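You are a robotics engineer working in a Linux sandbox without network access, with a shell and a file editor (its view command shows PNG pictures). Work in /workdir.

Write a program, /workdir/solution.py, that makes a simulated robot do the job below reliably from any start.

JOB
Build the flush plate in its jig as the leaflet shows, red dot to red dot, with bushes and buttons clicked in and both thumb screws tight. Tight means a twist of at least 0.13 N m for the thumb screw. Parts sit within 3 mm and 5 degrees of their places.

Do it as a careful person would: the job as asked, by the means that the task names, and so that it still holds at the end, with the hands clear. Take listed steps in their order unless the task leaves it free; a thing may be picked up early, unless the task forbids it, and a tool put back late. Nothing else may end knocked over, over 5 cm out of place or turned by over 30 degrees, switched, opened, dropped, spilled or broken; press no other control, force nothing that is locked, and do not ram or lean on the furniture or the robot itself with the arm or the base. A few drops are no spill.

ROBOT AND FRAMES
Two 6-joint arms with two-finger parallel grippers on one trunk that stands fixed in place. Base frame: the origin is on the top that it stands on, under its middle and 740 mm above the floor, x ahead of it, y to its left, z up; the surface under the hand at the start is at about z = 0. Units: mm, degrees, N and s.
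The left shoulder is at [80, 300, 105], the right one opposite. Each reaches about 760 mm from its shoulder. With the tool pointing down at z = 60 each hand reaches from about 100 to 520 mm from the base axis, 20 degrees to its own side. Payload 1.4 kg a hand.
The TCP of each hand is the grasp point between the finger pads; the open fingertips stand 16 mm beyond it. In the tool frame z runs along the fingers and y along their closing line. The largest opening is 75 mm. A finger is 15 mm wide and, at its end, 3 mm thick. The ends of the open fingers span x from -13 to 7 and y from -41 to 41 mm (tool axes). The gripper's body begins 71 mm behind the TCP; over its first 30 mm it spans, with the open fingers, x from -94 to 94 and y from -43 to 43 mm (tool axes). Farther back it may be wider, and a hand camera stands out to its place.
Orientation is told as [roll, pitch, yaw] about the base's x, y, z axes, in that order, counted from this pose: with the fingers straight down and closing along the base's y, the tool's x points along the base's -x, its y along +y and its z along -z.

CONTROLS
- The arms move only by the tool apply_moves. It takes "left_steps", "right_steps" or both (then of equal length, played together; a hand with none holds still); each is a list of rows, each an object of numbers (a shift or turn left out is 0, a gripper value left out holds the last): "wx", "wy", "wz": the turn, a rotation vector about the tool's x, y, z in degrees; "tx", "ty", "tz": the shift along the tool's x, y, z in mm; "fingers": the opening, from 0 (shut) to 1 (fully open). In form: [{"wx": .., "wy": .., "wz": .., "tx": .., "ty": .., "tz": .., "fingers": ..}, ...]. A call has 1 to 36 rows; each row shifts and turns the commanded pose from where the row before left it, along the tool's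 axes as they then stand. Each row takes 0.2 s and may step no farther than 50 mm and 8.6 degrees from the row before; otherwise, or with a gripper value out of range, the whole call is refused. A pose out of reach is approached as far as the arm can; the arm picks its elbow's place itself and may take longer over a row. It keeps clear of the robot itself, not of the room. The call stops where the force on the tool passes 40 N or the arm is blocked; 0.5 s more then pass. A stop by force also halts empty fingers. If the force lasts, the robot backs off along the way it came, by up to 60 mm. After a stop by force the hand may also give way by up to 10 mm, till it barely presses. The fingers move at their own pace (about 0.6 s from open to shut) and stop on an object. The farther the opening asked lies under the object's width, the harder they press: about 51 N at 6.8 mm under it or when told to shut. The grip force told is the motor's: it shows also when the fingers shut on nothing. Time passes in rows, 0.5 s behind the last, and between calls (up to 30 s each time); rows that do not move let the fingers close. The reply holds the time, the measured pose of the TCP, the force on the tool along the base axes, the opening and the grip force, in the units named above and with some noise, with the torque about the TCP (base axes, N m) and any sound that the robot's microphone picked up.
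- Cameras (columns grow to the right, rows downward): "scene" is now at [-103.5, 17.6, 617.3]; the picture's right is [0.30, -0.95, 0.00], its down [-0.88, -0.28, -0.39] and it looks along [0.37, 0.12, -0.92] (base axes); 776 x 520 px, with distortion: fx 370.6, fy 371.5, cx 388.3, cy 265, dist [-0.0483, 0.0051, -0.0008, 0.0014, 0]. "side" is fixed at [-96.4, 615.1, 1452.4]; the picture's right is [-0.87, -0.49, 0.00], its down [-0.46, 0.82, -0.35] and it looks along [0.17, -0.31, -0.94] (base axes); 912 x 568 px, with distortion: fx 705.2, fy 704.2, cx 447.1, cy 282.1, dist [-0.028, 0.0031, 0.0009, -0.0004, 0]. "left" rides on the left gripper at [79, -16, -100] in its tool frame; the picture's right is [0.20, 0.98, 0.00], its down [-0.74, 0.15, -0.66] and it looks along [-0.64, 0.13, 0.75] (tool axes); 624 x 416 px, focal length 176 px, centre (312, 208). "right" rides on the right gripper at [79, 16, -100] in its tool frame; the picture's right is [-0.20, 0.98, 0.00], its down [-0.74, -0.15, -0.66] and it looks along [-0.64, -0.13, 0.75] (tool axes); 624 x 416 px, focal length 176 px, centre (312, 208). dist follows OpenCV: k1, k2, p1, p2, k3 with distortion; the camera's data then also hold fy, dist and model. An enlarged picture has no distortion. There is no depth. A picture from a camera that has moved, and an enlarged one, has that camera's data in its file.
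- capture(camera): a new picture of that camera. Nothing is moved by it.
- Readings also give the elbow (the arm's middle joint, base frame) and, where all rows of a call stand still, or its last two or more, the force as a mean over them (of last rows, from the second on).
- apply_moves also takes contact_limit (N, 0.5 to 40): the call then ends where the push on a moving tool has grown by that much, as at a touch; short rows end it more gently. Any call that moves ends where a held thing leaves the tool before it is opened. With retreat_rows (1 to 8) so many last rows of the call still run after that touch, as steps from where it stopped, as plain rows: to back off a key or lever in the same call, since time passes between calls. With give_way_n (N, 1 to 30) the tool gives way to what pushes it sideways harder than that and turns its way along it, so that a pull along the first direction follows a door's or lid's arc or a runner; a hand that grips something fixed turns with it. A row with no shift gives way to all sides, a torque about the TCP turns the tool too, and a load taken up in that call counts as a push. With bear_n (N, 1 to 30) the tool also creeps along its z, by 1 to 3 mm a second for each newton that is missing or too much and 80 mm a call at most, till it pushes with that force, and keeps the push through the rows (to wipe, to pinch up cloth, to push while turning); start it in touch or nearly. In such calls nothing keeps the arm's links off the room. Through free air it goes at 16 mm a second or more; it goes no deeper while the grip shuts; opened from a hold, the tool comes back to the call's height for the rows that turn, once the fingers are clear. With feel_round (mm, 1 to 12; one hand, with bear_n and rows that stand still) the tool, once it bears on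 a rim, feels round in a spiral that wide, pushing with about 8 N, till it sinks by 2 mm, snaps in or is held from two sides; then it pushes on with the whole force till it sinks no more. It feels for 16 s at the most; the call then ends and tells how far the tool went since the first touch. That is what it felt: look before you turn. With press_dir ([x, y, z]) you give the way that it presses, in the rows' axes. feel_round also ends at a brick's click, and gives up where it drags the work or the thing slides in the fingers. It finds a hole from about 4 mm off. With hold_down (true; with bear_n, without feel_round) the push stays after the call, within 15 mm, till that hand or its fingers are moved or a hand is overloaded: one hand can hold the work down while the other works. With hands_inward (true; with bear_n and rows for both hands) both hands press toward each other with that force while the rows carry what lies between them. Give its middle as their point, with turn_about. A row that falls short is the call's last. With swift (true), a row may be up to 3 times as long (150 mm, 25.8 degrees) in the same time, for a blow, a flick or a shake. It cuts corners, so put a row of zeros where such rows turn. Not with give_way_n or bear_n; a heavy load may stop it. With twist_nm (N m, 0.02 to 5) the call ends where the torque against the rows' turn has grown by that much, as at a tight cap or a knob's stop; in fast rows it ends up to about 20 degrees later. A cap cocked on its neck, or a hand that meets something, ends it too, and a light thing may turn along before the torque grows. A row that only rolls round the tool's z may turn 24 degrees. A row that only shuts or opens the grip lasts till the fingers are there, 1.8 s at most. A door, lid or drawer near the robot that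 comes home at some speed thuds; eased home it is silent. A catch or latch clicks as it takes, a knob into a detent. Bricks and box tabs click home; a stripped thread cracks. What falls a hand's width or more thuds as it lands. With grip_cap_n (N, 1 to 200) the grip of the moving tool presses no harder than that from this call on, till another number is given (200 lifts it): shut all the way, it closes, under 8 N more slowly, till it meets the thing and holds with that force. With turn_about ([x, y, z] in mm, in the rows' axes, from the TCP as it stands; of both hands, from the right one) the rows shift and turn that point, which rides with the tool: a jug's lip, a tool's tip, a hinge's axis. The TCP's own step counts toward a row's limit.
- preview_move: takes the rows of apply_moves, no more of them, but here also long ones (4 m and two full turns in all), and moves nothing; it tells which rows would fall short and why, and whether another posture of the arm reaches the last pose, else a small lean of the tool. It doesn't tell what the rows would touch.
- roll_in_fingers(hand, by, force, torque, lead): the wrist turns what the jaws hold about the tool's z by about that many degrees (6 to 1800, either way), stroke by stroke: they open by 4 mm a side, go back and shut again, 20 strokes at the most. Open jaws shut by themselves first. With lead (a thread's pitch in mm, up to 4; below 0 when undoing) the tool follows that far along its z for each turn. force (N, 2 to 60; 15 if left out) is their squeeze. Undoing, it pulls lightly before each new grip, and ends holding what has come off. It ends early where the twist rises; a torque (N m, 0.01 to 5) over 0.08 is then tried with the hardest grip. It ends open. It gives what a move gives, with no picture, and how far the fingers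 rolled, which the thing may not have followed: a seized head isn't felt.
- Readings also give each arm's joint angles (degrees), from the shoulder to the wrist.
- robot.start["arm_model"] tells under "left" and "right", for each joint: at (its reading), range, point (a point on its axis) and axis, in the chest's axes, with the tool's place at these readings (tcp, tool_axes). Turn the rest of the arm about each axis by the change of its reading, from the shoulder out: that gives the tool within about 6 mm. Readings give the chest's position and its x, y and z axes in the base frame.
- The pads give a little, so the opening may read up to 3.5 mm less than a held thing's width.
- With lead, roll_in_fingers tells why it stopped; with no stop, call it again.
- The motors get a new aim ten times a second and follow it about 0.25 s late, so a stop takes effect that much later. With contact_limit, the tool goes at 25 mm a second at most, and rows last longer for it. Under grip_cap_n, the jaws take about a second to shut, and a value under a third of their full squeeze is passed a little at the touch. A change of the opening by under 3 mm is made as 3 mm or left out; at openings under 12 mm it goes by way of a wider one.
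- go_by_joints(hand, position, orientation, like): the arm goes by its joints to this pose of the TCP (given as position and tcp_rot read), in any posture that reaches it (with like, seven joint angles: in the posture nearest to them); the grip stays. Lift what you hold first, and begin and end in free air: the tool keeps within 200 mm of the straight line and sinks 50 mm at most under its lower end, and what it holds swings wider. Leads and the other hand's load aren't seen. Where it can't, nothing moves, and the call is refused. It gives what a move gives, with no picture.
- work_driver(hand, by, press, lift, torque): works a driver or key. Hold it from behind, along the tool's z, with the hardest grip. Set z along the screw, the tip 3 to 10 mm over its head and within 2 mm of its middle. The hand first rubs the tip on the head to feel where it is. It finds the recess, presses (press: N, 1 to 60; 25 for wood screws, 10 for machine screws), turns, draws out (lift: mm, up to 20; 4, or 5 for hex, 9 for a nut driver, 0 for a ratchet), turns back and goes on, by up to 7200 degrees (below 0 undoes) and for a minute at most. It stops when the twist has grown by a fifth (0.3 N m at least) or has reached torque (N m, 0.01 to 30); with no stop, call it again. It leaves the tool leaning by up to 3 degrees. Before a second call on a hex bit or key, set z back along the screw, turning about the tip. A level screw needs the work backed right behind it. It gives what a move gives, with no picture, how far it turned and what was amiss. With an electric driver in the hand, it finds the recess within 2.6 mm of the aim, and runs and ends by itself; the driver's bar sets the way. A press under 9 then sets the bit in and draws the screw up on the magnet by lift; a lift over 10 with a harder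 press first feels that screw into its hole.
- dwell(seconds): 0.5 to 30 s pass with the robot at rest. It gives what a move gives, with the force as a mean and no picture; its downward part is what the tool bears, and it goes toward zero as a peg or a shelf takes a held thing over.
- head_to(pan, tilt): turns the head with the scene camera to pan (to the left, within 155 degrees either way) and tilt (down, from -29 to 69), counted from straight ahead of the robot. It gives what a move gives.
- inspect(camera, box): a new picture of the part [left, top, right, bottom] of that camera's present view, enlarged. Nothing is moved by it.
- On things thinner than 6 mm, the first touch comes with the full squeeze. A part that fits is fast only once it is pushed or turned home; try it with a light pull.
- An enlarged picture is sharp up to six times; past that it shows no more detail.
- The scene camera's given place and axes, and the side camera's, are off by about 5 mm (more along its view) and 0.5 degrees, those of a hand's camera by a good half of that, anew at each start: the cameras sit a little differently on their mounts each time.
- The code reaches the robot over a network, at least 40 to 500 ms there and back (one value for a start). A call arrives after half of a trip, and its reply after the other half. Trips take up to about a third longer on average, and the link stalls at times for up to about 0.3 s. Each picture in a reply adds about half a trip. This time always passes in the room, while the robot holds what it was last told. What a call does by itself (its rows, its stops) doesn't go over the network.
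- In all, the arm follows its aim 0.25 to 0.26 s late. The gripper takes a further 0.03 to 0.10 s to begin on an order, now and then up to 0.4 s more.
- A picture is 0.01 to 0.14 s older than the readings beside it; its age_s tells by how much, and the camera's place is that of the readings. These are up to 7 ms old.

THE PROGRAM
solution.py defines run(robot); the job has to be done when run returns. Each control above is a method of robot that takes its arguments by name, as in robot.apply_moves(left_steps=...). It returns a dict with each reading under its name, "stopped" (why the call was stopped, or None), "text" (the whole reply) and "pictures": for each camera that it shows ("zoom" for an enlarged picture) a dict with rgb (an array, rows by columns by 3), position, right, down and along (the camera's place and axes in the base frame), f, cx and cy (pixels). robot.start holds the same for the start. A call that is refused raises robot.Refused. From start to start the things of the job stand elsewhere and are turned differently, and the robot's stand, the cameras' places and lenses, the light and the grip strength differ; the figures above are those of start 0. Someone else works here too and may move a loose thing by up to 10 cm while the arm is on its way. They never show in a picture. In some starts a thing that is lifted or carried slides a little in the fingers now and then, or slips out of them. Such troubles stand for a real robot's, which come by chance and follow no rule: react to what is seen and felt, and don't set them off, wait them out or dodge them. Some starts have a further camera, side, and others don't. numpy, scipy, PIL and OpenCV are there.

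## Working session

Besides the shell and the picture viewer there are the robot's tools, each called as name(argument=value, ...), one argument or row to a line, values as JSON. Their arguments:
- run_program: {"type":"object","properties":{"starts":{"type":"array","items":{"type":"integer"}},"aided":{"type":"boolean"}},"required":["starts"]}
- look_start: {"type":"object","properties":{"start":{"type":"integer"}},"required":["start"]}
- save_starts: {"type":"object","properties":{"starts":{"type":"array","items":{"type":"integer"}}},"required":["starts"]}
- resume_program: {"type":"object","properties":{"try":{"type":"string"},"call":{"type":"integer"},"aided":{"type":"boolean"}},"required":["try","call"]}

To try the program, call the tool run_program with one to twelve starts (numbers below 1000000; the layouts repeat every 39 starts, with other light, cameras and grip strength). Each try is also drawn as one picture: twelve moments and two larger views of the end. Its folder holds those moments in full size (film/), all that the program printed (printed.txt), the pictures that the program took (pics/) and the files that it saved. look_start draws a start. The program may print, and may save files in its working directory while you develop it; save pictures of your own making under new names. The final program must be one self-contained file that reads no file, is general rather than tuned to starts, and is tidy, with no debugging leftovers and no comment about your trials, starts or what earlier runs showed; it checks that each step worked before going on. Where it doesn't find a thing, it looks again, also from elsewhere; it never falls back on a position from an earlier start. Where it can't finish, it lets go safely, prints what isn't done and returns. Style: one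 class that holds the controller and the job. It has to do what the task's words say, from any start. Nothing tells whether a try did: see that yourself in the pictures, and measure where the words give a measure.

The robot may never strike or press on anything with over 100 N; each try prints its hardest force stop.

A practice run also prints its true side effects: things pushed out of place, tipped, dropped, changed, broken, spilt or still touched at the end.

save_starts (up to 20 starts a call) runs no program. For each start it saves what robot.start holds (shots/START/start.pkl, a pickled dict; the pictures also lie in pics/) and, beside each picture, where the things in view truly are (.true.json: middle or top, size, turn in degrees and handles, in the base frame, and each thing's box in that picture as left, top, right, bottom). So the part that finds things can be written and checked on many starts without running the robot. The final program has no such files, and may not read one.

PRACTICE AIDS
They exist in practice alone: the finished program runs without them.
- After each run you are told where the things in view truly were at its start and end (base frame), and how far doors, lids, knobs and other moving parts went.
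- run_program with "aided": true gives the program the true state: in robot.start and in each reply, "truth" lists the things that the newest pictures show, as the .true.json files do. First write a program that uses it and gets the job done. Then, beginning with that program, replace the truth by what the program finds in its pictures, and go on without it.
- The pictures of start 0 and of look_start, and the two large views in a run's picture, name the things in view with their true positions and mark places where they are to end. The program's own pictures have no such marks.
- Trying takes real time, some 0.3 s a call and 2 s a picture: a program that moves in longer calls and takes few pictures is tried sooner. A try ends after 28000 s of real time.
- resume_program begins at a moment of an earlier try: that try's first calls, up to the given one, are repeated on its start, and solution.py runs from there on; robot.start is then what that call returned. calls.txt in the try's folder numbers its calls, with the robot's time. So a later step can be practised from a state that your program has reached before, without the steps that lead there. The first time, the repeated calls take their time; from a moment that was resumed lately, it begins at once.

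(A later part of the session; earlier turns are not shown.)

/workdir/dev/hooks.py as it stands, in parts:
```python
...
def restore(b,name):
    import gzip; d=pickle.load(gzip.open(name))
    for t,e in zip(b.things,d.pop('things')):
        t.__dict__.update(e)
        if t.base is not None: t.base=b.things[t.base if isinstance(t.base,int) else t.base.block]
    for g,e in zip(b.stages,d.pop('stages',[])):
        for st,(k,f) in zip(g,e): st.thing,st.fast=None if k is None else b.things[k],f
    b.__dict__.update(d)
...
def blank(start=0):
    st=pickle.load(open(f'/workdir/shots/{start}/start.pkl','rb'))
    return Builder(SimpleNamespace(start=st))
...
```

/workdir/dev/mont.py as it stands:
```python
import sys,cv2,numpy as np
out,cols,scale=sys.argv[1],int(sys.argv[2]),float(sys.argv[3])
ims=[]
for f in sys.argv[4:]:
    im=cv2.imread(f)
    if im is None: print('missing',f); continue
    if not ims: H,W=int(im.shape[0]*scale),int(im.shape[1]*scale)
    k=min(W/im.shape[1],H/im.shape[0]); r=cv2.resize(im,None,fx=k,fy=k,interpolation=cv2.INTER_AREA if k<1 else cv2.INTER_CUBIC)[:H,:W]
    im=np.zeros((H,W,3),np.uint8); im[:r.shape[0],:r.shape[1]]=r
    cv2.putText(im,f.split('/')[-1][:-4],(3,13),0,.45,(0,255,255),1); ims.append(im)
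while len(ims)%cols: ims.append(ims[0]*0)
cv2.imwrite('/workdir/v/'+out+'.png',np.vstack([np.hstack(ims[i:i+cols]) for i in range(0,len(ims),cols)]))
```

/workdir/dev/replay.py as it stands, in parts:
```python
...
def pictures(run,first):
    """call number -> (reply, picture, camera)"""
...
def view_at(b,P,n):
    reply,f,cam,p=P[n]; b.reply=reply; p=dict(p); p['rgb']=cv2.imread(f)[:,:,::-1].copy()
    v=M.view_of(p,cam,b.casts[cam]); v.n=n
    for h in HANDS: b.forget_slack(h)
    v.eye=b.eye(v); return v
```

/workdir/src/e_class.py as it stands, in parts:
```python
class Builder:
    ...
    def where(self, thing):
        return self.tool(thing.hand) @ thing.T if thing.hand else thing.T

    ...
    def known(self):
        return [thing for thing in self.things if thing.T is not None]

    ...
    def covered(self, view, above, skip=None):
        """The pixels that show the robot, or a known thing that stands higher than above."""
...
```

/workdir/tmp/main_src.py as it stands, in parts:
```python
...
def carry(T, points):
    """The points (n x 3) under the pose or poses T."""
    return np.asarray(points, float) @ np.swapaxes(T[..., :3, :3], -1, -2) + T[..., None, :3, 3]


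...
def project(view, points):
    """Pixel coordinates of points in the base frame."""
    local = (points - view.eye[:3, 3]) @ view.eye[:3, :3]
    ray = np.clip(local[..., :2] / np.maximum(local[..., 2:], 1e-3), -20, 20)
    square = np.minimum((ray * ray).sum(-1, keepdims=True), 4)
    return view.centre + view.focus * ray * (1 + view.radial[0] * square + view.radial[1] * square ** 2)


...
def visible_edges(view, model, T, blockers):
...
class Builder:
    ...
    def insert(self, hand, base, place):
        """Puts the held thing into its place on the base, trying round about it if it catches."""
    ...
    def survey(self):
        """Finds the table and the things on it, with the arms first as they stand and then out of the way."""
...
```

run_program(
  starts=[86,87,93,94,97,100,102,104,107,109,114,115],
)

```text
start 86: the program ran to its end; ended at 70 s after 39 calls; force stops 0; side effects: none; picture: runs/039_start86/film.png
truly, at the start (base frame, mm): back frame middle [233.0, 521.0, 16.0], turned -65.0 degrees; face plate middle [421.0, 444.0, 7.0], turned -84.0 degrees; blue push rod middle [283.0, 0.0, 5.0], turned -144.0 degrees; rocker middle [564.0, -110.0, 5.0], turned -102.0 degrees; green push rod middle [138.0, -144.0, 5.0], turned 53.0 degrees; rocker middle [475.0, -126.0, 5.0], turned -91.0 degrees; spring middle [289.0, -40.0, 45.0], turned -90.0 degrees; spring middle [289.0, -80.0, 45.0], turned -90.0 degrees; spring middle [289.0, -120.0, 45.0], turned -90.0 degrees; spring middle [289.0, -160.0, 45.0], turned -90.0 degrees; guide bush middle [116.0, -13.0, 9.0], turned 63.0 degrees; thumb screw middle [486.0, -255.0, 11.0], turned 36.0 degrees; large button middle [394.0, -88.0, 8.0], turned 118.0 degrees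; guide bush middle [105.0, 128.0, 9.0], turned -87.0 degrees; thumb screw middle [515.0, -63.0, 11.0], turned 132.0 degrees; small button middle [376.0, -231.0, 8.0], turned 44.0 degrees
truly, at the end (base frame, mm): back frame middle [233.0, 521.0, 16.0], turned -65.0 degrees; face plate middle [421.0, 444.0, 7.0], turned -84.0 degrees; blue push rod middle [283.0, 0.0, 5.0], turned -144.0 degrees; rocker middle [564.0, -110.0, 5.0], turned -102.0 degrees; green push rod middle [138.0, -144.0, 5.0], turned 53.0 degrees; rocker middle [475.0, -126.0, 5.0], turned -91.0 degrees; spring middle [289.0, -40.0, 45.0], turned -90.0 degrees; spring middle [289.0, -80.0, 45.0], turned -90.0 degrees; spring middle [289.0, -120.0, 45.0], turned -90.0 degrees; spring middle [289.0, -160.0, 45.0], turned -90.0 degrees; guide bush middle [116.0, -13.0, 9.0], turned 63.0 degrees; thumb screw middle [486.0, -255.0, 11.0], turned 36.0 degrees; large button middle [394.0, -88.0, 8.0], turned 118.0 degrees; guide bush middle [105.0, 128.0, 9.0], turned -87.0 degrees; thumb screw middle [515.0, -63.0, 11.0], turned 132.0 degrees; small button middle [376.0, -231.0, 8.0], turned 44.0 degrees
lost []
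cpu 35 calls 39

start 87: the program ran to its end; ended at 119 s after 58 calls; force stops 0; side effects: none; picture: runs/039_start87/film.png
truly, at the start (base frame, mm): back frame middle [73.0, 512.0, 16.0], turned -2.0 degrees; face plate middle [320.0, 548.0, 7.0], turned 86.0 degrees; blue push rod middle [236.0, -225.0, 21.0], turned 146.0 degrees; rocker middle [7.0, -190.0, 5.0], turned 98.0 degrees; green push rod middle [39.0, -77.0, 5.0], turned 166.0 degrees; rocker middle [338.0, -179.0, 5.0], turned 176.0 degrees; spring middle [201.0, -64.0, 45.0], turned -88.0 degrees; spring middle [202.0, -104.0, 45.0], turned -88.0 degrees; spring middle [204.0, -144.0, 45.0], turned -88.0 degrees; spring middle [206.0, -184.0, 45.0], turned -88.0 degrees; guide bush middle [54.0, 176.0, 9.0], turned -26.0 degrees; thumb screw middle [254.0, -340.0, 11.0], turned -103.0 degrees; large button middle [378.0, -21.0, 8.0], turned -126.0 degrees; guide bush middle [-10.0, 137.0, 9.0], turned 87.0 degrees; thumb screw middle [250.0, -261.0, 11.0], turned 143.0 degrees; small button middle [421.0, -279.0, 8.0], turned 77.0 degrees
truly, at the end (base frame, mm): back frame middle [73.0, 512.0, 16.0], turned -2.0 degrees; face plate middle [320.0, 548.0, 7.0], turned 86.0 degrees; blue push rod middle [236.0, -225.0, 21.0], turned 146.0 degrees; rocker middle [7.0, -190.0, 5.0], turned 98.0 degrees; green push rod middle [39.0, -77.0, 5.0], turned 166.0 degrees; rocker middle [338.0, -179.0, 5.0], turned 176.0 degrees; spring middle [201.0, -64.0, 45.0], turned -88.0 degrees; spring middle [202.0, -104.0, 45.0], turned -88.0 degrees; spring middle [204.0, -144.0, 45.0], turned -88.0 degrees; spring middle [206.0, -184.0, 45.0], turned -88.0 degrees;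 guide bush middle [54.0, 176.0, 9.0], turned -26.0 degrees; thumb screw middle [254.0, -340.0, 11.0], turned -103.0 degrees; large button middle [378.0, -21.0, 8.0], turned -126.0 degrees; guide bush middle [-10.0, 137.0, 9.0], turned 87.0 degrees; thumb screw middle [250.0, -261.0, 11.0], turned 143.0 degrees; small button middle [421.0, -279.0, 8.0], turned 77.0 degrees
lost ['frame']
cpu 32 calls 58

start 93: the program ran to its end; ended at 77 s after 39 calls; force stops 0; side effects: none; picture: runs/039_start93/film.png
truly, at the start (base frame, mm): back frame middle [198.0, 574.0, 16.0], turned -109.0 degrees; face plate middle [451.0, 494.0, 7.0], turned 168.0 degrees; blue push rod middle [142.0, -66.0, 5.0], turned -158.0 degrees; rocker middle [459.0, -15.0, 5.0], turned 138.0 degrees; green push rod middle [405.0, -179.0, 5.0], turned -135.0 degrees; rocker middle [134.0, -145.0, 5.0], turned 66.0 degrees; spring middle [289.0, -40.0, 45.0], turned -90.0 degrees; spring middle [289.0, -80.0, 45.0], turned -90.0 degrees; spring middle [289.0, -120.0, 45.0], turned -90.0 degrees; spring middle [289.0, -160.0, 45.0], turned -90.0 degrees; guide bush middle [263.0, -388.0, 9.0], turned 159.0 degrees; thumb screw middle [269.0, -295.0, 11.0], turned -28.0 degrees; large button middle [414.0, -97.0, 8.0], turned -17.0 degrees; guide bush middle [435.0, 166.0, 9.0], turned -164.0 degrees; thumb screw middle [167.0, 39.0, 11.0], turned -60.0 degrees; small button middle [409.0, 75.0, 8.0], turned 91.0 degrees
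truly, at the end (base frame, mm): back frame middle [198.0, 574.0, 16.0], turned -109.0 degrees; face plate middle [451.0, 494.0, 7.0], turned 168.0 degrees; blue push rod middle [142.0, -66.0, 5.0], turned -158.0 degrees; rocker middle [459.0, -15.0, 5.0], turned 138.0 degrees; green push rod middle [405.0, -179.0, 5.0], turned -135.0 degrees; rocker middle [134.0, -145.0, 5.0], turned 66.0 degrees; spring middle [289.0, -40.0, 45.0], turned -90.0 degrees; spring middle [289.0, -80.0, 45.0], turned -90.0 degrees; spring middle [289.0, -120.0, 45.0], turned -90.0 degrees; spring middle [289.0, -160.0, 45.0], turned -90.0 degrees; guide bush middle [263.0, -388.0, 9.0], turned 159.0 degrees; thumb screw middle [269.0, -295.0, 11.0], turned -28.0 degrees; large button middle [414.0, -97.0, 8.0], turned -17.0 degrees; guide bush middle [435.0, 166.0, 9.0], turned -164.0 degrees; thumb screw middle [167.0, 39.0, 11.0], turned -60.0 degrees; small button middle [409.0, 75.0, 8.0], turned 91.0 degrees
lost []
cpu 37 calls 39

start 94: the program ran to its end; ended at 77 s after 37 calls; force stops 0; side effects: none; picture: runs/039_start94/film.png
truly, at the start (base frame, mm): back frame middle [159.0, 690.0, 16.0], turned -117.0 degrees; face plate middle [393.0, 603.0, 7.0], turned 98.0 degrees; blue push rod middle [623.0, -20.0, 6.0], turned -99.0 degrees; rocker middle [538.0, 14.0, 5.0], turned 26.0 degrees; green push rod middle [436.0, -233.0, 5.0], turned -140.0 degrees; rocker middle [82.0, -121.0, 5.0], turned 135.0 degrees; spring middle [304.0, 55.0, 45.0], turned -90.0 degrees; spring middle [304.0, 15.0, 45.0], turned -90.0 degrees; spring middle [304.0, -25.0, 45.0], turned -90.0 degrees; spring middle [304.0, -65.0, 45.0], turned -90.0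 degrees; guide bush middle [161.0, 52.0, 9.0], turned -19.0 degrees; thumb screw middle [505.0, 46.0, 11.0], turned -126.0 degrees; large button middle [463.0, 332.0, 8.0], turned 106.0 degrees; guide bush middle [126.0, -222.0, 9.0], turned 115.0 degrees; thumb screw middle [379.0, 7.0, 11.0], turned 77.0 degrees; small button middle [393.0, -96.0, 8.0], turned -96.0 degrees
truly, at the end (base frame, mm): back frame middle [159.0, 690.0, 16.0], turned -117.0 degrees; face plate middle [393.0, 603.0, 7.0], turned 98.0 degrees; blue push rod middle [623.0, -20.0, 6.0], turned -99.0 degrees; rocker middle [538.0, 14.0, 5.0], turned 26.0 degrees; green push rod middle [436.0, -233.0, 5.0], turned -140.0 degrees; rocker middle [82.0, -121.0, 5.0], turned 135.0 degrees; spring middle [304.0, 55.0, 45.0], turned -90.0 degrees; spring middle [304.0, 15.0, 45.0], turned -90.0 degrees; spring middle [304.0, -25.0, 45.0], turned -90.0 degrees; spring middle [304.0, -65.0, 45.0], turned -90.0 degrees; guide bush middle [161.0, 52.0, 9.0], turned -19.0 degrees; thumb screw middle [505.0, 46.0, 11.0], turned -126.0 degrees; large button middle [463.0, 332.0, 8.0], turned 106.0 degrees; guide bush middle [126.0, -222.0, 9.0], turned 115.0 degrees; thumb screw middle [379.0, 7.0, 11.0], turned 77.0 degrees; small button middle [393.0, -96.0, 8.0], turned -96.0 degrees
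lost []
cpu 30 calls 37

start 97: the program ran to its end; ended at 110 s after 73 calls; force stops 0; side effects: none; picture: runs/039_start97/film.png
truly, at the start (base frame, mm): back frame middle [149.0, 584.0, 16.0], turned 44.0 degrees; face plate middle [472.0, 712.0, 7.0], turned -108.0 degrees; blue push rod middle [350.0, -120.0, 5.0], turned 110.0 degrees; rocker middle [165.0, -164.0, 5.0], turned 142.0 degrees; green push rod middle [380.0, 56.0, 5.0], turned 130.0 degrees; rocker middle [270.0, -228.0, 5.0], turned -20.0 degrees; spring middle [289.0, 60.0, 45.0], turned -90.0 degrees; spring middle [289.0, 20.0, 45.0], turned -90.0 degrees; spring middle [289.0, -20.0, 45.0], turned -90.0 degrees; spring middle [289.0, -60.0, 45.0], turned -90.0 degrees; guide bush middle [170.0, 238.0, 9.0], turned 34.0 degrees; thumb screw middle [197.0, -81.0, 11.0], turned -13.0 degrees; large button middle [485.0, 244.0, 8.0], turned 102.0 degrees; guide bush middle [137.0, 278.0, 9.0], turned -60.0 degrees; thumb screw middle [261.0, 100.0, 11.0], turned -125.0 degrees; small button middle [474.0, 57.0, 8.0], turned 159.0 degrees
truly, at the end (base frame, mm): back frame middle [149.0, 584.0, 16.0], turned 44.0 degrees; face plate middle [472.0, 712.0, 7.0], turned -108.0 degrees; blue push rod middle [350.0, -120.0, 5.0], turned 110.0 degrees; rocker middle [165.0, -164.0, 5.0], turned 142.0 degrees; green push rod middle [380.0, 56.0, 5.0], turned 130.0 degrees; rocker middle [270.0, -228.0, 5.0], turned -20.0 degrees; spring middle [289.0, 60.0, 45.0], turned -90.0 degrees; spring middle [289.0, 20.0, 45.0], turned -90.0 degrees; spring middle [289.0, -20.0, 45.0], turned -90.0 degrees; spring middle [289.0, -60.0, 45.0], turned -90.0 degrees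; guide bush middle [170.0, 238.0, 9.0], turned 34.0 degrees; thumb screw middle [197.0, -81.0, 11.0], turned -13.0 degrees; large button middle [485.0, 244.0, 8.0], turned 102.0 degrees; guide bush middle [137.0, 278.0, 9.0], turned -60.0 degrees; thumb screw middle [261.0, 100.0, 11.0], turned -125.0 degrees; small button middle [474.0, 57.0, 8.0], turned 159.0 degrees
lost ['bush']
cpu 42 calls 73

start 100: the program ran to its end; ended at 43 s after 28 calls; force stops 0; side effects: none; picture: runs/039_start100/film.png
truly, at the start (base frame, mm): back frame middle [425.0, 435.0, 16.0], turned 2.0 degrees; face plate middle [714.0, 393.0, 7.0], turned -117.0 degrees; blue push rod middle [36.0, -131.0, 5.0], turned 76.0 degrees; rocker middle [432.0, -49.0, 5.0], turned 83.0 degrees; green push rod middle [101.0, 52.0, 5.0], turned -165.0 degrees; rocker middle [169.0, 150.0, 5.0], turned -11.0 degrees; spring middle [247.0, 50.0, 45.0], turned -135.0 degrees; spring middle [218.0, 22.0, 45.0], turned -135.0 degrees; spring middle [190.0, -6.0, 45.0], turned -135.0 degrees; spring middle [162.0, -35.0, 45.0], turned -135.0 degrees; guide bush middle [282.0, -32.0, 9.0], turned 30.0 degrees; thumb screw middle [263.0, 102.0, 15.0], turned 105.0 degrees; large button middle [586.0, 119.0, 8.0], turned 36.0 degrees; guide bush middle [246.0, 247.0, 9.0], turned -140.0 degrees; thumb screw middle [288.0, 24.0, 11.0], turned 52.0 degrees; small button middle [162.0, -159.0, 8.0], turned 151.0 degrees
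truly, at the end (base frame, mm): back frame middle [425.0, 435.0, 16.0], turned 2.0 degrees; face plate middle [714.0, 393.0, 7.0], turned -117.0 degrees; blue push rod middle [36.0, -131.0, 5.0], turned 76.0 degrees; rocker middle [432.0, -49.0, 5.0], turned 83.0 degrees; green push rod middle [101.0, 52.0, 5.0], turned -165.0 degrees; rocker middle [169.0, 150.0, 5.0], turned -11.0 degrees; spring middle [247.0, 50.0, 45.0], turned -135.0 degrees; spring middle [218.0, 22.0, 45.0], turned -135.0 degrees; spring middle [190.0, -6.0, 45.0], turned -135.0 degrees; spring middle [162.0, -35.0, 45.0], turned -135.0 degrees; guide bush middle [282.0, -32.0, 9.0], turned 30.0 degrees; thumb screw middle [263.0, 102.0, 15.0], turned 105.0 degrees; large button middle [586.0, 119.0, 8.0], turned 36.0 degrees; guide bush middle [246.0, 247.0, 9.0], turned -140.0 degrees; thumb screw middle [288.0, 24.0, 11.0], turned 52.0 degrees; small button middle [162.0, -159.0, 8.0], turned 151.0 degrees
lost []
cpu 27 calls 28

start 102: the program ran to its end; ended at 123 s after 97 calls; force stops 0; side effects: none; picture: runs/039_start102/film.png
truly, at the start (base frame, mm): back frame middle [135.0, 639.0, 16.0], turned -124.0 degrees; face plate middle [410.0, 721.0, 7.0], turned 88.0 degrees; blue push rod middle [136.0, 281.0, 5.0], turned -6.0 degrees; rocker middle [170.0, 54.0, 5.0], turned 139.0 degrees; green push rod middle [132.0, 112.0, 5.0], turned -102.0 degrees; rocker middle [58.0, 70.0, 5.0], turned 145.0 degrees; spring middle [327.0, 29.0, 45.0], turned -81.0 degrees; spring middle [333.0, -11.0, 45.0], turned -81.0 degrees; spring middle [340.0, -50.0, 45.0], turned -81.0 degrees; spring middle [346.0, -90.0, 45.0], turned -81.0 degrees;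 guide bush middle [116.0, -97.0, 9.0], turned 149.0 degrees; thumb screw middle [247.0, -240.0, 11.0], turned -124.0 degrees; large button middle [468.0, 313.0, 8.0], turned -50.0 degrees; guide bush middle [467.0, 34.0, 9.0], turned -53.0 degrees; thumb screw middle [448.0, -209.0, 11.0], turned -23.0 degrees; small button middle [609.0, -5.0, 8.0], turned -123.0 degrees
truly, at the end (base frame, mm): back frame middle [135.0, 639.0, 16.0], turned -124.0 degrees; face plate middle [410.0, 721.0, 7.0], turned 88.0 degrees; blue push rod middle [136.0, 281.0, 5.0], turned -6.0 degrees; rocker middle [170.0, 54.0, 5.0], turned 139.0 degrees; green push rod middle [132.0, 112.0, 5.0], turned -102.0 degrees; rocker middle [58.0, 70.0, 5.0], turned 145.0 degrees; spring middle [327.0, 29.0, 45.0], turned -81.0 degrees; spring middle [333.0, -11.0, 45.0], turned -81.0 degrees; spring middle [340.0, -50.0, 45.0], turned -81.0 degrees; spring middle [346.0, -90.0, 45.0], turned -81.0 degrees; guide bush middle [116.0, -97.0, 9.0], turned 149.0 degrees; thumb screw middle [247.0, -240.0, 11.0], turned -124.0 degrees; large button middle [468.0, 313.0, 8.0], turned -50.0 degrees; guide bush middle [467.0, 34.0, 9.0], turned -53.0 degrees; thumb screw middle [448.0, -209.0, 11.0], turned -23.0 degrees; small button middle [609.0, -5.0, 8.0], turned -123.0 degrees
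lost ['blue rod', 'screw']
cpu 59 calls 97

start 104: the program ran to its end; ended at 90 s after 75 calls; force stops 0; side effects: none; picture: runs/039_start104/film.png
truly, at the start (base frame, mm): back frame middle [163.0, -16.0, 16.0], turned -96.0 degrees; face plate middle [430.0, -13.0, 7.0], turned -77.0 degrees; blue push rod middle [50.0, -478.0, 5.0], turned 18.0 degrees; rocker middle [79.0, -725.0, 5.0], turned 41.0 degrees; green push rod middle [122.0, -491.0, 5.0], turned -72.0 degrees; rocker middle [367.0, -631.0, 5.0], turned -63.0 degrees; spring middle [289.0, -540.0, 45.0], turned -90.0 degrees; spring middle [289.0, -580.0, 45.0], turned -90.0 degrees; spring middle [289.0, -620.0, 45.0], turned -90.0 degrees; spring middle [289.0, -660.0, 45.0], turned -90.0 degrees; guide bush middle [473.0, -527.0, 9.0], turned 118.0 degrees; thumb screw middle [141.0, -402.0, 11.0], turned 170.0 degrees; large button middle [438.0, -244.0, 8.0], turned -157.0 degrees; guide bush middle [593.0, -742.0, 9.0], turned 60.0 degrees; thumb screw middle [337.0, -514.0, 11.0], turned -124.0 degrees; small button middle [476.0, -659.0, 8.0], turned 46.0 degrees
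truly, at the end (base frame, mm): back frame middle [163.0, -16.0, 16.0], turned -96.0 degrees; face plate middle [430.0, -13.0, 7.0], turned -77.0 degrees; blue push rod middle [50.0, -478.0, 5.0], turned 18.0 degrees; rocker middle [79.0, -725.0, 5.0], turned 41.0 degrees; green push rod middle [122.0, -491.0, 5.0], turned -72.0 degrees; rocker middle [367.0, -631.0, 5.0], turned -63.0 degrees; spring middle [289.0, -540.0, 45.0], turned -90.0 degrees; spring middle [289.0, -580.0, 45.0], turned -90.0 degrees; spring middle [289.0, -620.0, 45.0], turned -90.0 degrees; spring middle [289.0, -660.0, 45.0], turned -90.0 degrees; guide bush middle [473.0, -527.0, 9.0], turned 118.0 degrees; thumb screw middle [141.0, -402.0, 11.0], turned 170.0 degrees; large button middle [438.0, -244.0, 8.0], turned -157.0 degrees; guide bush middle [593.0, -742.0, 9.0], turned 60.0 degrees; thumb screw middle [337.0, -514.0, 11.0], turned -124.0 degrees; small button middle [476.0, -659.0, 8.0], turned 46.0 degrees
lost ['green rod', 'screw']
cpu 40 calls 75

start 107: the program ran to its end; ended at 64 s after 37 calls; force stops 0; side effects: none; picture: runs/039_start107/film.png
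truly, at the start (base frame, mm): back frame middle [149.0, 573.0, 16.0], turned 28.0 degrees; face plate middle [516.0, 639.0, 7.0], turned -154.0 degrees; blue push rod middle [150.0, -158.0, 5.0], turned -56.0 degrees; rocker middle [96.0, -32.0, 5.0], turned 61.0 degrees; green push rod middle [235.0, 44.0, 22.0], turned -106.0 degrees; rocker middle [413.0, 202.0, 5.0], turned -62.0 degrees; spring middle [286.0, 45.0, 45.0], turned -86.0 degrees; spring middle [289.0, 5.0, 45.0], turned -86.0 degrees; spring middle [292.0, -35.0, 45.0], turned -86.0 degrees; spring middle [295.0, -75.0, 45.0], turned -86.0 degrees; guide bush middle [64.0, 74.0, 9.0], turned -33.0 degrees; thumb screw middle [226.0, 103.0, 11.0], turned -165.0 degrees; large button middle [493.0, 225.0, 8.0], turned -103.0 degrees; guide bush middle [578.0, -12.0, 9.0], turned 178.0 degrees; thumb screw middle [377.0, -163.0, 11.0], turned -48.0 degrees; small button middle [470.0, 77.0, 8.0], turned 30.0 degrees
truly, at the end (base frame, mm): back frame middle [149.0, 573.0, 16.0], turned 28.0 degrees; face plate middle [516.0, 639.0, 7.0], turned -154.0 degrees; blue push rod middle [150.0, -158.0, 5.0], turned -56.0 degrees; rocker middle [96.0, -32.0, 5.0], turned 61.0 degrees; green push rod middle [235.0, 44.0, 22.0], turned -106.0 degrees; rocker middle [413.0, 202.0, 5.0], turned -62.0 degrees; spring middle [286.0, 45.0, 45.0], turned -86.0 degrees; spring middle [289.0, 5.0, 45.0], turned -86.0 degrees; spring middle [292.0, -35.0, 45.0], turned -86.0 degrees; spring middle [295.0, -75.0, 45.0], turned -86.0 degrees; guide bush middle [64.0, 74.0, 9.0], turned -33.0 degrees; thumb screw middle [226.0, 103.0, 11.0], turned -165.0 degrees; large button middle [493.0, 225.0, 8.0], turned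 -103.0 degrees; guide bush middle [578.0, -12.0, 9.0], turned 178.0 degrees; thumb screw middle [377.0, -163.0, 11.0], turned -48.0 degrees; small button middle [470.0, 77.0, 8.0], turned 30.0 degrees
lost []
cpu 31 calls 37

start 109: the program ran to its end; ended at 113 s after 87 calls; force stops 0; side effects: none; picture: runs/039_start109/film.png
truly, at the start (base frame, mm): back frame middle [129.0, 590.0, 16.0], turned -109.0 degrees; face plate middle [373.0, 680.0, 7.0], turned 59.0 degrees; blue push rod middle [140.0, 99.0, 5.0], turned -12.0 degrees; rocker middle [541.0, -204.0, 5.0], turned -98.0 degrees; green push rod middle [332.0, -227.0, 5.0], turned -19.0 degrees; rocker middle [254.0, -226.0, 5.0], turned 51.0 degrees; spring middle [317.0, 68.0, 45.0], turned -92.0 degrees; spring middle [316.0, 28.0, 45.0], turned -92.0 degrees; spring middle [315.0, -12.0, 45.0], turned -92.0 degrees; spring middle [314.0, -52.0, 45.0], turned -92.0 degrees; guide bush middle [479.0, -27.0, 9.0], turned -13.0 degrees; thumb screw middle [322.0, -271.0, 11.0], turned 89.0 degrees; large button middle [423.0, 118.0, 8.0], turned -98.0 degrees; guide bush middle [127.0, 266.0, 9.0], turned 66.0 degrees; thumb screw middle [233.0, -165.0, 11.0], turned 116.0 degrees; small button middle [468.0, 290.0, 8.0], turned -33.0 degrees
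truly, at the end (base frame, mm): back frame middle [129.0, 590.0, 16.0], turned -109.0 degrees; face plate middle [373.0, 680.0, 7.0], turned 59.0 degrees; blue push rod middle [140.0, 99.0, 5.0], turned -12.0 degrees; rocker middle [541.0, -204.0, 5.0], turned -98.0 degrees; green push rod middle [332.0, -227.0, 5.0], turned -19.0 degrees; rocker middle [254.0, -226.0, 5.0], turned 51.0 degrees; spring middle [317.0, 68.0, 45.0], turned -92.0 degrees; spring middle [316.0, 28.0, 45.0], turned -92.0 degrees; spring middle [315.0, -12.0, 45.0], turned -92.0 degrees; spring middle [314.0, -52.0, 45.0], turned -92.0 degrees; guide bush middle [479.0, -27.0, 9.0], turned -13.0 degrees; thumb screw middle [322.0, -271.0, 11.0], turned 89.0 degrees; large button middle [423.0, 118.0, 8.0], turned -98.0 degrees; guide bush middle [127.0, 266.0, 9.0], turned 66.0 degrees; thumb screw middle [233.0, -165.0, 11.0], turned 116.0 degrees; small button middle [468.0, 290.0, 8.0], turned -33.0 degrees
lost ['bush']
cpu 52 calls 87

start 114: the program ran to its end; ended at 39 s after 33 calls; force stops 0; side effects: none; picture: runs/039_start114/film.png
truly, at the start (base frame, mm): back frame middle [121.0, 532.0, 16.0], turned 22.0 degrees; face plate middle [410.0, 339.0, 7.0], turned -89.0 degrees; blue push rod middle [152.0, -269.0, 5.0], turned 107.0 degrees; rocker middle [123.0, -26.0, 5.0], turned 177.0 degrees; green push rod middle [288.0, -303.0, 5.0], turned 134.0 degrees; rocker middle [446.0, -184.0, 5.0], turned -90.0 degrees; spring middle [239.0, 10.0, 45.0], turned -90.0 degrees; spring middle [239.0, -30.0, 45.0], turned -90.0 degrees; spring middle [239.0, -70.0, 45.0], turned -90.0 degrees; spring middle [239.0, -110.0, 45.0], turned -90.0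 degrees; guide bush middle [372.0, -156.0, 9.0], turned 167.0 degrees; thumb screw middle [255.0, -231.0, 11.0], turned -176.0 degrees; large button middle [62.0, 120.0, 8.0], turned -11.0 degrees; guide bush middle [117.0, -141.0, 9.0], turned -5.0 degrees; thumb screw middle [452.0, -124.0, 11.0], turned -22.0 degrees; small button middle [404.0, -5.0, 8.0], turned -82.0 degrees
truly, at the end (base frame, mm): back frame middle [121.0, 532.0, 16.0], turned 22.0 degrees; face plate middle [410.0, 339.0, 7.0], turned -89.0 degrees; blue push rod middle [152.0, -269.0, 5.0], turned 107.0 degrees; rocker middle [123.0, -26.0, 5.0], turned 177.0 degrees; green push rod middle [288.0, -303.0, 5.0], turned 134.0 degrees; rocker middle [446.0, -184.0, 5.0], turned -90.0 degrees; spring middle [239.0, 10.0, 45.0], turned -90.0 degrees; spring middle [239.0, -30.0, 45.0], turned -90.0 degrees; spring middle [239.0, -70.0, 45.0], turned -90.0 degrees; spring middle [239.0, -110.0, 45.0], turned -90.0 degrees; guide bush middle [372.0, -156.0, 9.0], turned 167.0 degrees; thumb screw middle [255.0, -231.0, 11.0], turned -176.0 degrees; large button middle [62.0, 120.0, 8.0], turned -11.0 degrees; guide bush middle [117.0, -141.0, 9.0], turned -5.0 degrees; thumb screw middle [452.0, -124.0, 11.0], turned -22.0 degrees; small button middle [404.0, -5.0, 8.0], turned -82.0 degrees
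lost []
cpu 21 calls 33

start 115: the program ran to its end; ended at 187 s after 133 calls; force stops 0; side effects: none; picture: runs/039_start115/film.png
truly, at the start (base frame, mm): back frame middle [57.0, 556.0, 16.0], turned 40.0 degrees; face plate middle [427.0, 728.0, 7.0], turned 28.0 degrees; blue push rod middle [407.0, 171.0, 5.0], turned -174.0 degrees; rocker middle [80.0, 47.0, 5.0], turned -77.0 degrees; green push rod middle [297.0, 157.0, 5.0], turned -59.0 degrees; rocker middle [464.0, -6.0, 5.0], turned 36.0 degrees; spring middle [215.0, 111.0, 45.0], turned -85.0 degrees; spring middle [218.0, 71.0, 45.0], turned -85.0 degrees; spring middle [222.0, 31.0, 45.0], turned -85.0 degrees; spring middle [225.0, -8.0, 45.0], turned -85.0 degrees; guide bush middle [449.0, 145.0, 9.0], turned -145.0 degrees; thumb screw middle [279.0, -161.0, 11.0], turned -146.0 degrees; large button middle [409.0, 273.0, 8.0], turned -107.0 degrees; guide bush middle [367.0, -27.0, 9.0], turned -125.0 degrees; thumb screw middle [354.0, -116.0, 11.0], turned 5.0 degrees; small button middle [321.0, 48.0, 8.0], turned -92.0 degrees
truly, at the end (base frame, mm): back frame middle [57.0, 556.0, 16.0], turned 40.0 degrees; face plate middle [427.0, 728.0, 7.0], turned 28.0 degrees; blue push rod middle [407.0, 171.0, 5.0], turned -174.0 degrees; rocker middle [80.0, 47.0, 5.0], turned -77.0 degrees; green push rod middle [297.0, 157.0, 5.0], turned -59.0 degrees; rocker middle [464.0, -6.0, 5.0], turned 36.0 degrees; spring middle [215.0, 111.0, 45.0], turned -85.0 degrees; spring middle [218.0, 71.0, 45.0], turned -85.0 degrees; spring middle [222.0, 31.0, 45.0], turned -85.0 degrees; spring middle [225.0, -8.0, 45.0], turned -85.0 degrees; guide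 bush middle [449.0, 145.0, 9.0], turned -145.0 degrees; thumb screw middle [279.0, -161.0, 11.0], turned -146.0 degrees; large button middle [409.0, 273.0, 8.0], turned -107.0 degrees; guide bush middle [367.0, -27.0, 9.0], turned -125.0 degrees; thumb screw middle [354.0, -116.0, 11.0], turned 5.0 degrees; small button middle [321.0, 48.0, 8.0], turned -92.0 degrees
RuntimeError('no jig is found')
cpu 47 calls 133
```

```bash
cd /workdir; grep -E "recognise.*jig|see . (jig|rack)" runs/039_start115/log.txt | head -8 | cut -c1-200; python3 dev/mont.py a 3 0.55 $(for s in 115 97 102 104 109 87; do ls runs/039_start$s/pics/*scene.png | sed -n '5p'; done)
```

```text
[   2    1.8] recognise 2 [245. 270.] jig -> None  rack:0.48(0.49,1) rack:0.48(0.49,1) rack:0.45(0.44,1)
[   2    1.8] recognise 2 [200. -25.] jig -> rack [198.9   7.5  -0. ] tilt 0.0 yaw -85.3 rack:0.92(0.88,1) rack:0.86(0.88,1) rack:0.86(0.76,1)
[   3    1.8] see s rack  OK sup 0.98 seen 1.00 chi 1.1 d [-0.3 -2.6 -2.4 -0.6  0.1  0. ] [201.8   7.4  -0. ] tilt 0.1 yaw -85.3
[   8    8.8] see s rack  OK sup 0.96 seen 1.00 chi 4.0 d [-5.9 -0.1  1.2  0.1 -0.1 -0. ] [200.   10.    0.2] tilt 0.1 yaw -85.4
[   8    8.8] recognise 8 [250. 260.] jig -> None  rack:0.44(0.43,1) rack:0.43(0.43,1) rack:0.43(0.40,1)
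[  11   13.4] see s rack  OK sup 0.95 seen 1.00 chi 1.6 d [ 1.4 -0.1 -0.4  0.  -0.   0. ] [199.4   9.3   0.3] tilt 0.1 yaw -85.4
[  11   13.4] recognise 11 [270. 220.] jig -> None  rack:0.43(0.35,1) rack:0.42(0.35,1) rack:0.42(0.34,1)
[  15   21.6] see s rack  OK sup 0.96 seen 1.00 chi 0.4 d [-0.2 -0.   0.4  0.   0.  -0. ] [199.4   9.3   0.3] tilt 0.1 yaw -85.4
```

View /workdir/v/a.png

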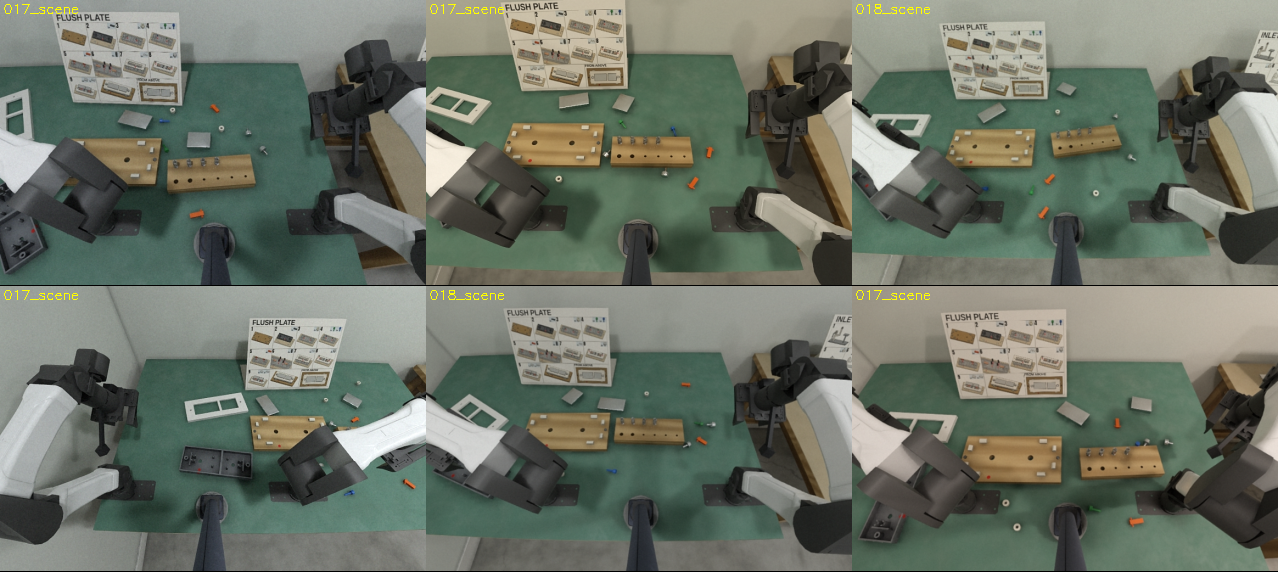

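```bash
cd /workdir; grep -E "recognise.*bush ->" runs/039_start102/log.txt | head -12 | cut -c1-170; grep -E "recognise.*(bush|green rod) ->|apply" runs/039_start104/log.txt | tail -32| cut -c1-150; python3 dev/mont.py a 4 0.5 $(ls runs/039_start104/pics/*right.png | tail -8)
```

```text
[  16   25.9] recognise 16 [474.  34.] bush -> bush [467.1  34.3   8. ] tilt 0.1 yaw 3.9 bush:0.93(0.93,1) bush:0.77(0.86,-1) bush:0.76(0.93,0)
[  17   25.9] recognise 17 [118. -98.] bush -> bush [116.1 -97.2   8. ] tilt 0.6 yaw -1.5 bush:0.95(0.94,1) bush:0.78(0.94,-1) bush:0.57(0.84,0)
[  18   25.9] recognise 18 [ 254. -236.] bush -> screw [ 248.1 -237.6   11.1] tilt 90.4 yaw 55.3 screw:0.73(0.71,0) screw:0.73(0.71,0) screw:0.71(0.64,0)
[  19   25.9] recognise 19 [ 450. -210.] bush -> None  bush:0.49(0.63,0) bush:0.48(0.63,0) bush:0.45(0.57,-1)
[  20   25.9] recognise 20 [ 30. 526.] bush -> None  bush:0.49(0.38,0) spring:0.48(0.46,0) spring:0.44(0.46,0)
[  21   25.9] recognise 21 [360.  58.] bush -> None  spring:0.57(0.21,0) bush:0.55(0.21,0) bush:0.53(0.21,0)
[  22   25.9] recognise 22 [384. 132.] bush -> None  spring:0.49(0.23,0) spring:0.46(0.23,0) spring:0.38(0.22,0)
[  23   25.9] recognise 23 [382. 282.] bush -> None  
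[  29   39.5] recognise 29 [ 452. -212.] bush -> None  bush:0.45(0.62,0) bush:0.44(0.60,0) bush:0.43(0.62,0)
[  30   39.5] recognise 30 [370. 448.] bush -> None  spring:0.49(0.22,0) spring:0.45(0.22,0)
[  31   39.5] recognise 31 [362.  56.] bush -> None  spring:0.44(0.21,0) bush:0.37(0.21,0) screw:0.33(0.25,0)
[  32   39.5] recognise 32 [382. 126.] bush -> None  spring:0.52(0.24,0) spring:0.46(0.24,0) spring:0.42(0.23,0)
[  31   41.4] recognise 31 [ 230. -872.] bush -> None  spring:0.56(0.48,0) spring:0.54(0.48,0) spring:0.53(0.52,0)
[  32   41.4] recognise 32 [  70. -748.] bush -> None  spring:0.47(0.23,0) spring:0.45(0.23,0) spring:0.45(0.25,0)
[  33   41.4] recognise 33 [  66. -718.] bush -> None  spring:0.47(0.24,0) spring:0.40(0.24,0) screw:0.36(0.28,0)
[  34   41.4] recognise 34 [  76. -706.] bush -> None  spring:0.44(0.22,0) spring:0.37(0.22,0) bush:0.35(0.31,0)
[  35   41.4] recognise 35 [ 382. -486.] bush -> None  spring:0.49(0.20,0) spring:0.43(0.20,0)
[  36   41.4] recognise 36 [ 204. -824.] bush -> None  spring:0.49(0.39,0) spring:0.47(0.39,0) spring:0.46(0.40,0)
[  37   41.4] recognise 37 [ 170. -748.] bush -> None  spring:0.48(0.38,0) spring:0.46(0.41,1) spring:0.46(0.37,0)
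[  38   41.4] recognise 38 [ 384. -466.] bush -> None  spring:0.49(0.20,0) spring:0.46(0.21,0)
[  40   41.4]   apply r 10  f=75 -> [ 301.5 -326.3  157.5] F [-3.4  0.7 -3.9] w 74.9 0.2  
[  43   51.5]   apply r 13  f=75 -> [ 286.9 -297.5  156.1] F [-1.3 -1.4 -2.2] w 74.9 0.0  
[  45   55.4]   apply r 23  f=75 -> [ 281.7 -338.3  156.8] F [-3.5  1.2 -3.3] w 74.9 0.1  
[  47   61.0]   apply r 13  f=75 -> [ 313.1 -759.6  130.3] F [-6.5  9.8 -5.4] w 74.9 0.1  
[  49   64.7] recognise 49 [ 550. -650.] bush -> None  spring:0.48(0.43,0) spring:0.47(0.41,0) spring:0.44(0.44,0)
[  50   64.7] recognise 50 [ 516. -692.] bush -> None  spring:0.48(0.41,0) spring:0.44(0.41,0) spring:0.43(0.39,0)
[  51   64.7] recognise 51 [ 218. -786.] bush -> None  
[  52   64.7] recognise 52 [ 246. -788.] bush -> None  
[  53   64.7]   apply r 8  f=75 -> [ 248.4 -627.6  148.5] F [-2.2  2.1 -2.7] w 74.9 0.0  
[  56   70.6] recognise 56 [ 500. -510.] bush -> bush [ 490.9 -516.2   17.7] tilt 1.2 yaw -10.6 bush:0.78(0.75,1) bush:0.66(0.73,-1) bush:0.64(0.43,1)
[  57   70.6] recognise 57 [ 266. -784.] bush -> None  spring:0.53(0.25,0) spring:0.51(0.21,0) spring:0.51(0.25,0)
[  58   70.6] recognise 58 [ 240. -784.] bush -> None  spring:0.54(0.25,0) bush:0.52(0.22,0) spring:0.51(0.26,0)
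[  59   70.6] recognise 59 [ 504. -608.] bush -> None  spring:0.44(0.36,0) spring:0.43(0.36,0) spring:0.42(0.37,0)
[  60   70.6] recognise 60 [  78. -736.] bush -> None  spring:0.47(0.26,0) spring:0.43(0.26,0) spring:0.43(0.32,0)
[  61   70.6] recognise 61 [ 298. -786.] bush -> None  
[  62   70.6] recognise 62 [ 344. -774.] bush -> None  spring:0.45(0.21,0) spring:0.45(0.21,0) spring:0.42(0.21,0)
[  63   70.6] recognise 63 [ 330. -784.] bush -> None  spring:0.45(0.21,0) spring:0.45(0.21,0) spring:0.41(0.21,0)
[  65   70.6]   apply r 7  f=75 -> [ 153.6 -468.3  157.5] F [-0.7  3.3 -2.8] w 74.9 0.0  
[  67   80.7]   apply r 4  f=75 -> [ 186.6 -444.8  152.9] F [ 0.3 -1.3  2.5] w 74.9 0.0  
[  69   82.9] recognise 69 [ 394. -642.] bush -> None  bush:0.34(0.28,0) bush:0.33(0.27,0) bush:0.33(0.28,0)
[  70   82.9] recognise 70 [ 372. -636.] bush -> None  bush:0.36(0.27,0) bush:0.31(0.28,0) bush:0.31(0.28,0)
[  71   82.9] recognise 71 [ 362. -610.] bush -> None  spring:0.54(0.30,0) spring:0.53(0.30,0) spring:0.50(0.32,0)
[  72   82.9]   apply r 5  f=75 -> [ 172.5 -536.8  139.8] F [ 1.9 -1.1  1.7] w 74.9 0.1  
[  74   87.9]   apply r 4  f=75 -> [ 134.2 -476.8  155.7] F [1.5 0.1 0.5] w 74.9 0.0  
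```

View /workdir/v/a.png

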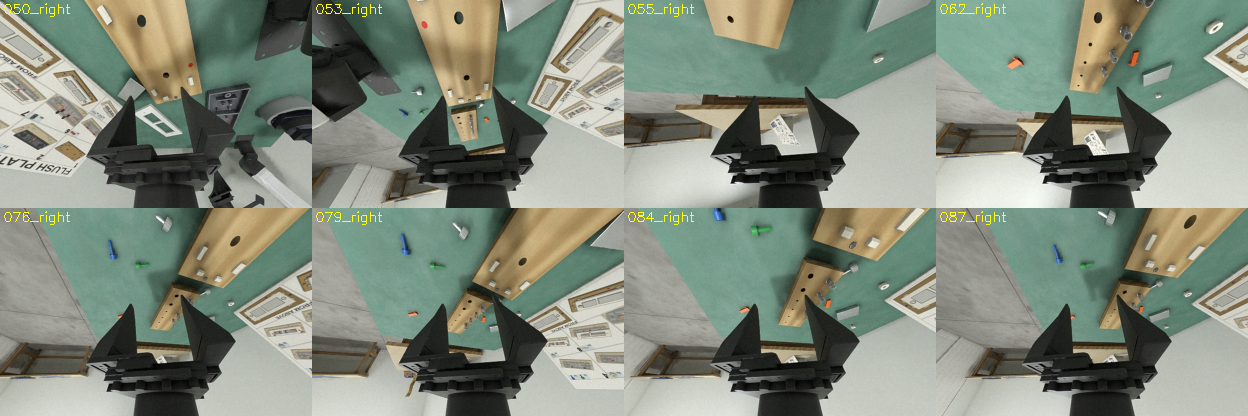

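```bash
cd /workdir; awk '{n=substr($0,2,4)+0} n>=40' runs/039_start104/log.txt | grep "see r" | cut -c1-150 | head -14; cat > tmp/d3.py <<'E'
import sys; sys.path.insert(0,'/workdir/dev')
from replay import *
run=sys.argv[1]; b=blank(0); restore(b,f'/workdir/runs/{run}/survey.pkl'); P=pictures(run,0); out=[]
for n in map(int,sys.argv[2:]):
    v=view_at(b,P,n); c=b.covered(v,np.inf); im=v.im.copy(); im[c]=im[c]//2+(0,0,100)
    for t in b.known():
        for u in project(v,carry(b.where(t),visible_edges(v,t.kind.model,b.where(t),())[:,:3])): cv2.circle(im,tuple(np.round(u).astype(int)),1,(255,255,0),-1)
    out.append(im)
cv2.imwrite('/workdir/v/a.png',np.hstack(out))
E
cd tmp; python3 d3.py 039_start104 66 68
```

```text
[  42   51.5] see r jig  OK sup 0.87 seen 1.00 chi 5.2 d [-7.2 -6.9 -2.4 -2.9  0.7  0.7] [ 296.3 -321.8    0.1] tilt 0.2 yaw -90.0
[  44   55.4] see r jig  OK sup 0.86 seen 0.90 chi 1.2 d [ 2.9 -0.1  0.5 -0.1 -0.2  0. ] [ 296.8 -321.2    0.1] tilt 0.2 yaw -89.9
[  46   61.0] see r jig  OK sup 0.87 seen 0.98 chi 2.4 d [-4.3  1.1  0.4  0.1  0.3  0.1] [ 298.2 -319.2    0.1] tilt 0.2 yaw -89.7
[  48   64.7] see r jig  NO sup 0.00 seen 0.00 chi 0.0 d [0. 0. 0. 0. 0. 0.] [ 298.2 -319.2    0.1] tilt 0.2 yaw -89.7
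[  54   70.6] see r jig  NO sup 0.00 seen 0.00 chi 0.0 d [0. 0. 0. 0. 0. 0.] [ 298.2 -319.2    0.1] tilt 0.2 yaw -89.7
[  55   70.6] see r rack  OK sup 0.92 seen 0.97 chi 7.6 d [ 4.9  9.3  7.8  0.1 -0.8  0.2] [ 279.6 -631.6    0.1] tilt 0.1 yaw -89.4
[  64   70.6] see r rocker  OK sup 0.75 seen 1.00 chi 0.1 d [-0.2  0.8  0.1  0.3  0.1  0. ] [ 388.7 -635.2    4.4] tilt 1.4 yaw -62.1
[  66   80.7] see r jig  OK sup 0.87 seen 1.00 chi 13.4 d [-2.3  4.9 -2.4 -0.1  0.1 -0.2] [ 302.5 -314.1   -0. ] tilt 0.1 yaw -89.0
[  66   80.7] see r rack  OK sup 0.92 seen 0.91 chi 2.8 d [ 2.  -3.3  1.3 -0.2 -0.3 -0.3] [ 279.  -634.     0.1] tilt 0.1 yaw -89.0
[  68   82.9] see r jig  OK sup 0.89 seen 1.00 chi 0.6 d [-0.9 -0.2 -0.6 -0.1  0.1  0.1] [ 303.1 -313.4   -0.1] tilt 0.1 yaw -88.9
[  68   82.9] see r rack  OK sup 0.91 seen 0.80 chi 0.3 d [ 0.1  0.   0.4  0.  -0.1  0. ] [ 279.3 -633.8    0.1] tilt 0.1 yaw -89.0
[  73   87.9] see r jig  OK sup 0.89 seen 1.00 chi 1.2 d [-0.6  1.6  1.7  0.2 -0.  -0.1] [ 303.3 -313.2   -0.1] tilt 0.1 yaw -88.8
[  73   87.9] see r rack  OK sup 0.94 seen 0.92 chi 0.5 d [ 0.1 -0.1  0.6 -0.  -0.1 -0. ] [ 279.9 -633.7    0.1] tilt 0.1 yaw -88.9
[  75   90.1] see r jig  OK sup 0.88 seen 1.00 chi 2.4 d [ 0.5  1.7 -0.7 -0.   0.  -0.1] [ 303.7 -312.8   -0.1] tilt 0.0 yaw -88.8
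```

View /workdir/v/a.png

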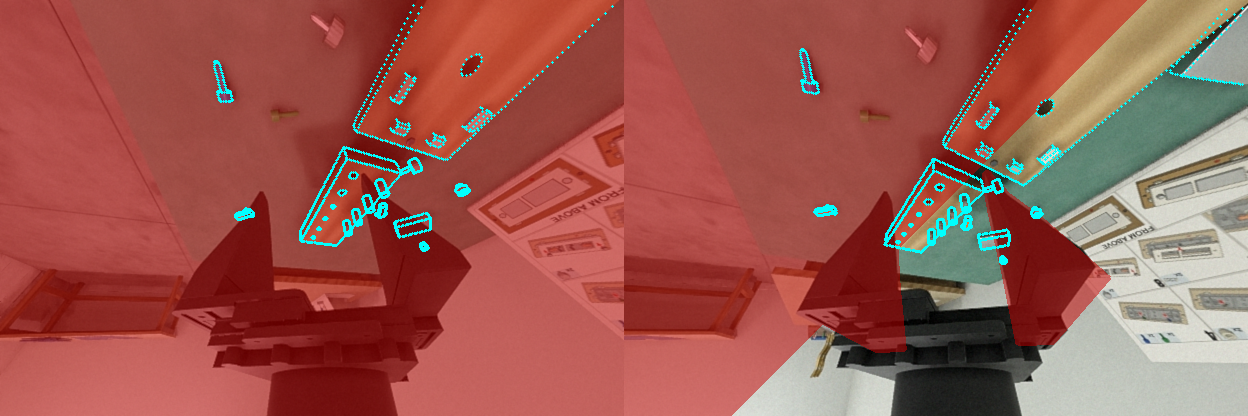

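```bash
cd /workdir; grep -hE "recognise.*bush -> screw" runs/03[89]_start*/log.txt | sed -E 's/.*yaw [-0-9.]+ //' | cut -c1-20 | sort | awk '{printf "%s ",$1}'; python3 dev/mont.py a 4 0.4 runs/039_start102/o/00{18,19,29}.jpg $(grep -E "recognise.*\[ *4[45].\. -2[01].\.\]" runs/039_start102/log.txt | tail -1 | awk '{printf "runs/039_start102/o/%04d.jpg",$5}')
```

```text
bush:0.50(0.71,-1) bush:0.51(0.69,-1) bush:0.51(0.73,0) bush:0.51(0.73,0) bush:0.52(0.76,0) bush:0.52(0.77,0) bush:0.54(0.74,0) screw:0.49(0.46,-1) screw:0.56(0.47,0) screw:0.56(0.49,0) screw:0.59(0.49,0) screw:0.60(0.50,0) screw:0.61(0.53,0) screw:0.61(0.56,0) screw:0.62(0.59,0) screw:0.63(0.48,-1) screw:0.63(0.56,0) screw:0.64(0.57,0) screw:0.64(0.59,0) screw:0.65(0.58,0) screw:0.65(0.58,0) screw:0.65(0.61,0) screw:0.66(0.54,0) screw:0.66(0.59,0) screw:0.66(0.65,0) screw:0.66(0.65,0) screw:0.68(0.52,0) screw:0.68(0.64,0) screw:0.68(0.69,0) screw:0.69(0.65,0) screw:0.69(0.67,0) screw:0.69(0.69,0) screw:0.72(0.65,0) screw:0.73(0.69,0) screw:0.73(0.70,0) screw:0.73(0.71,0) screw:0.74(0.73,-1) spring:0.48(0.36,0) spring:0.53(0.51,0) spring:0.55(0.53,0) spring:0.56(0.53,0) spring:0.56(0.57,0) spring:0.57(0.48,0) spring:0.57(0.63,0) 
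```

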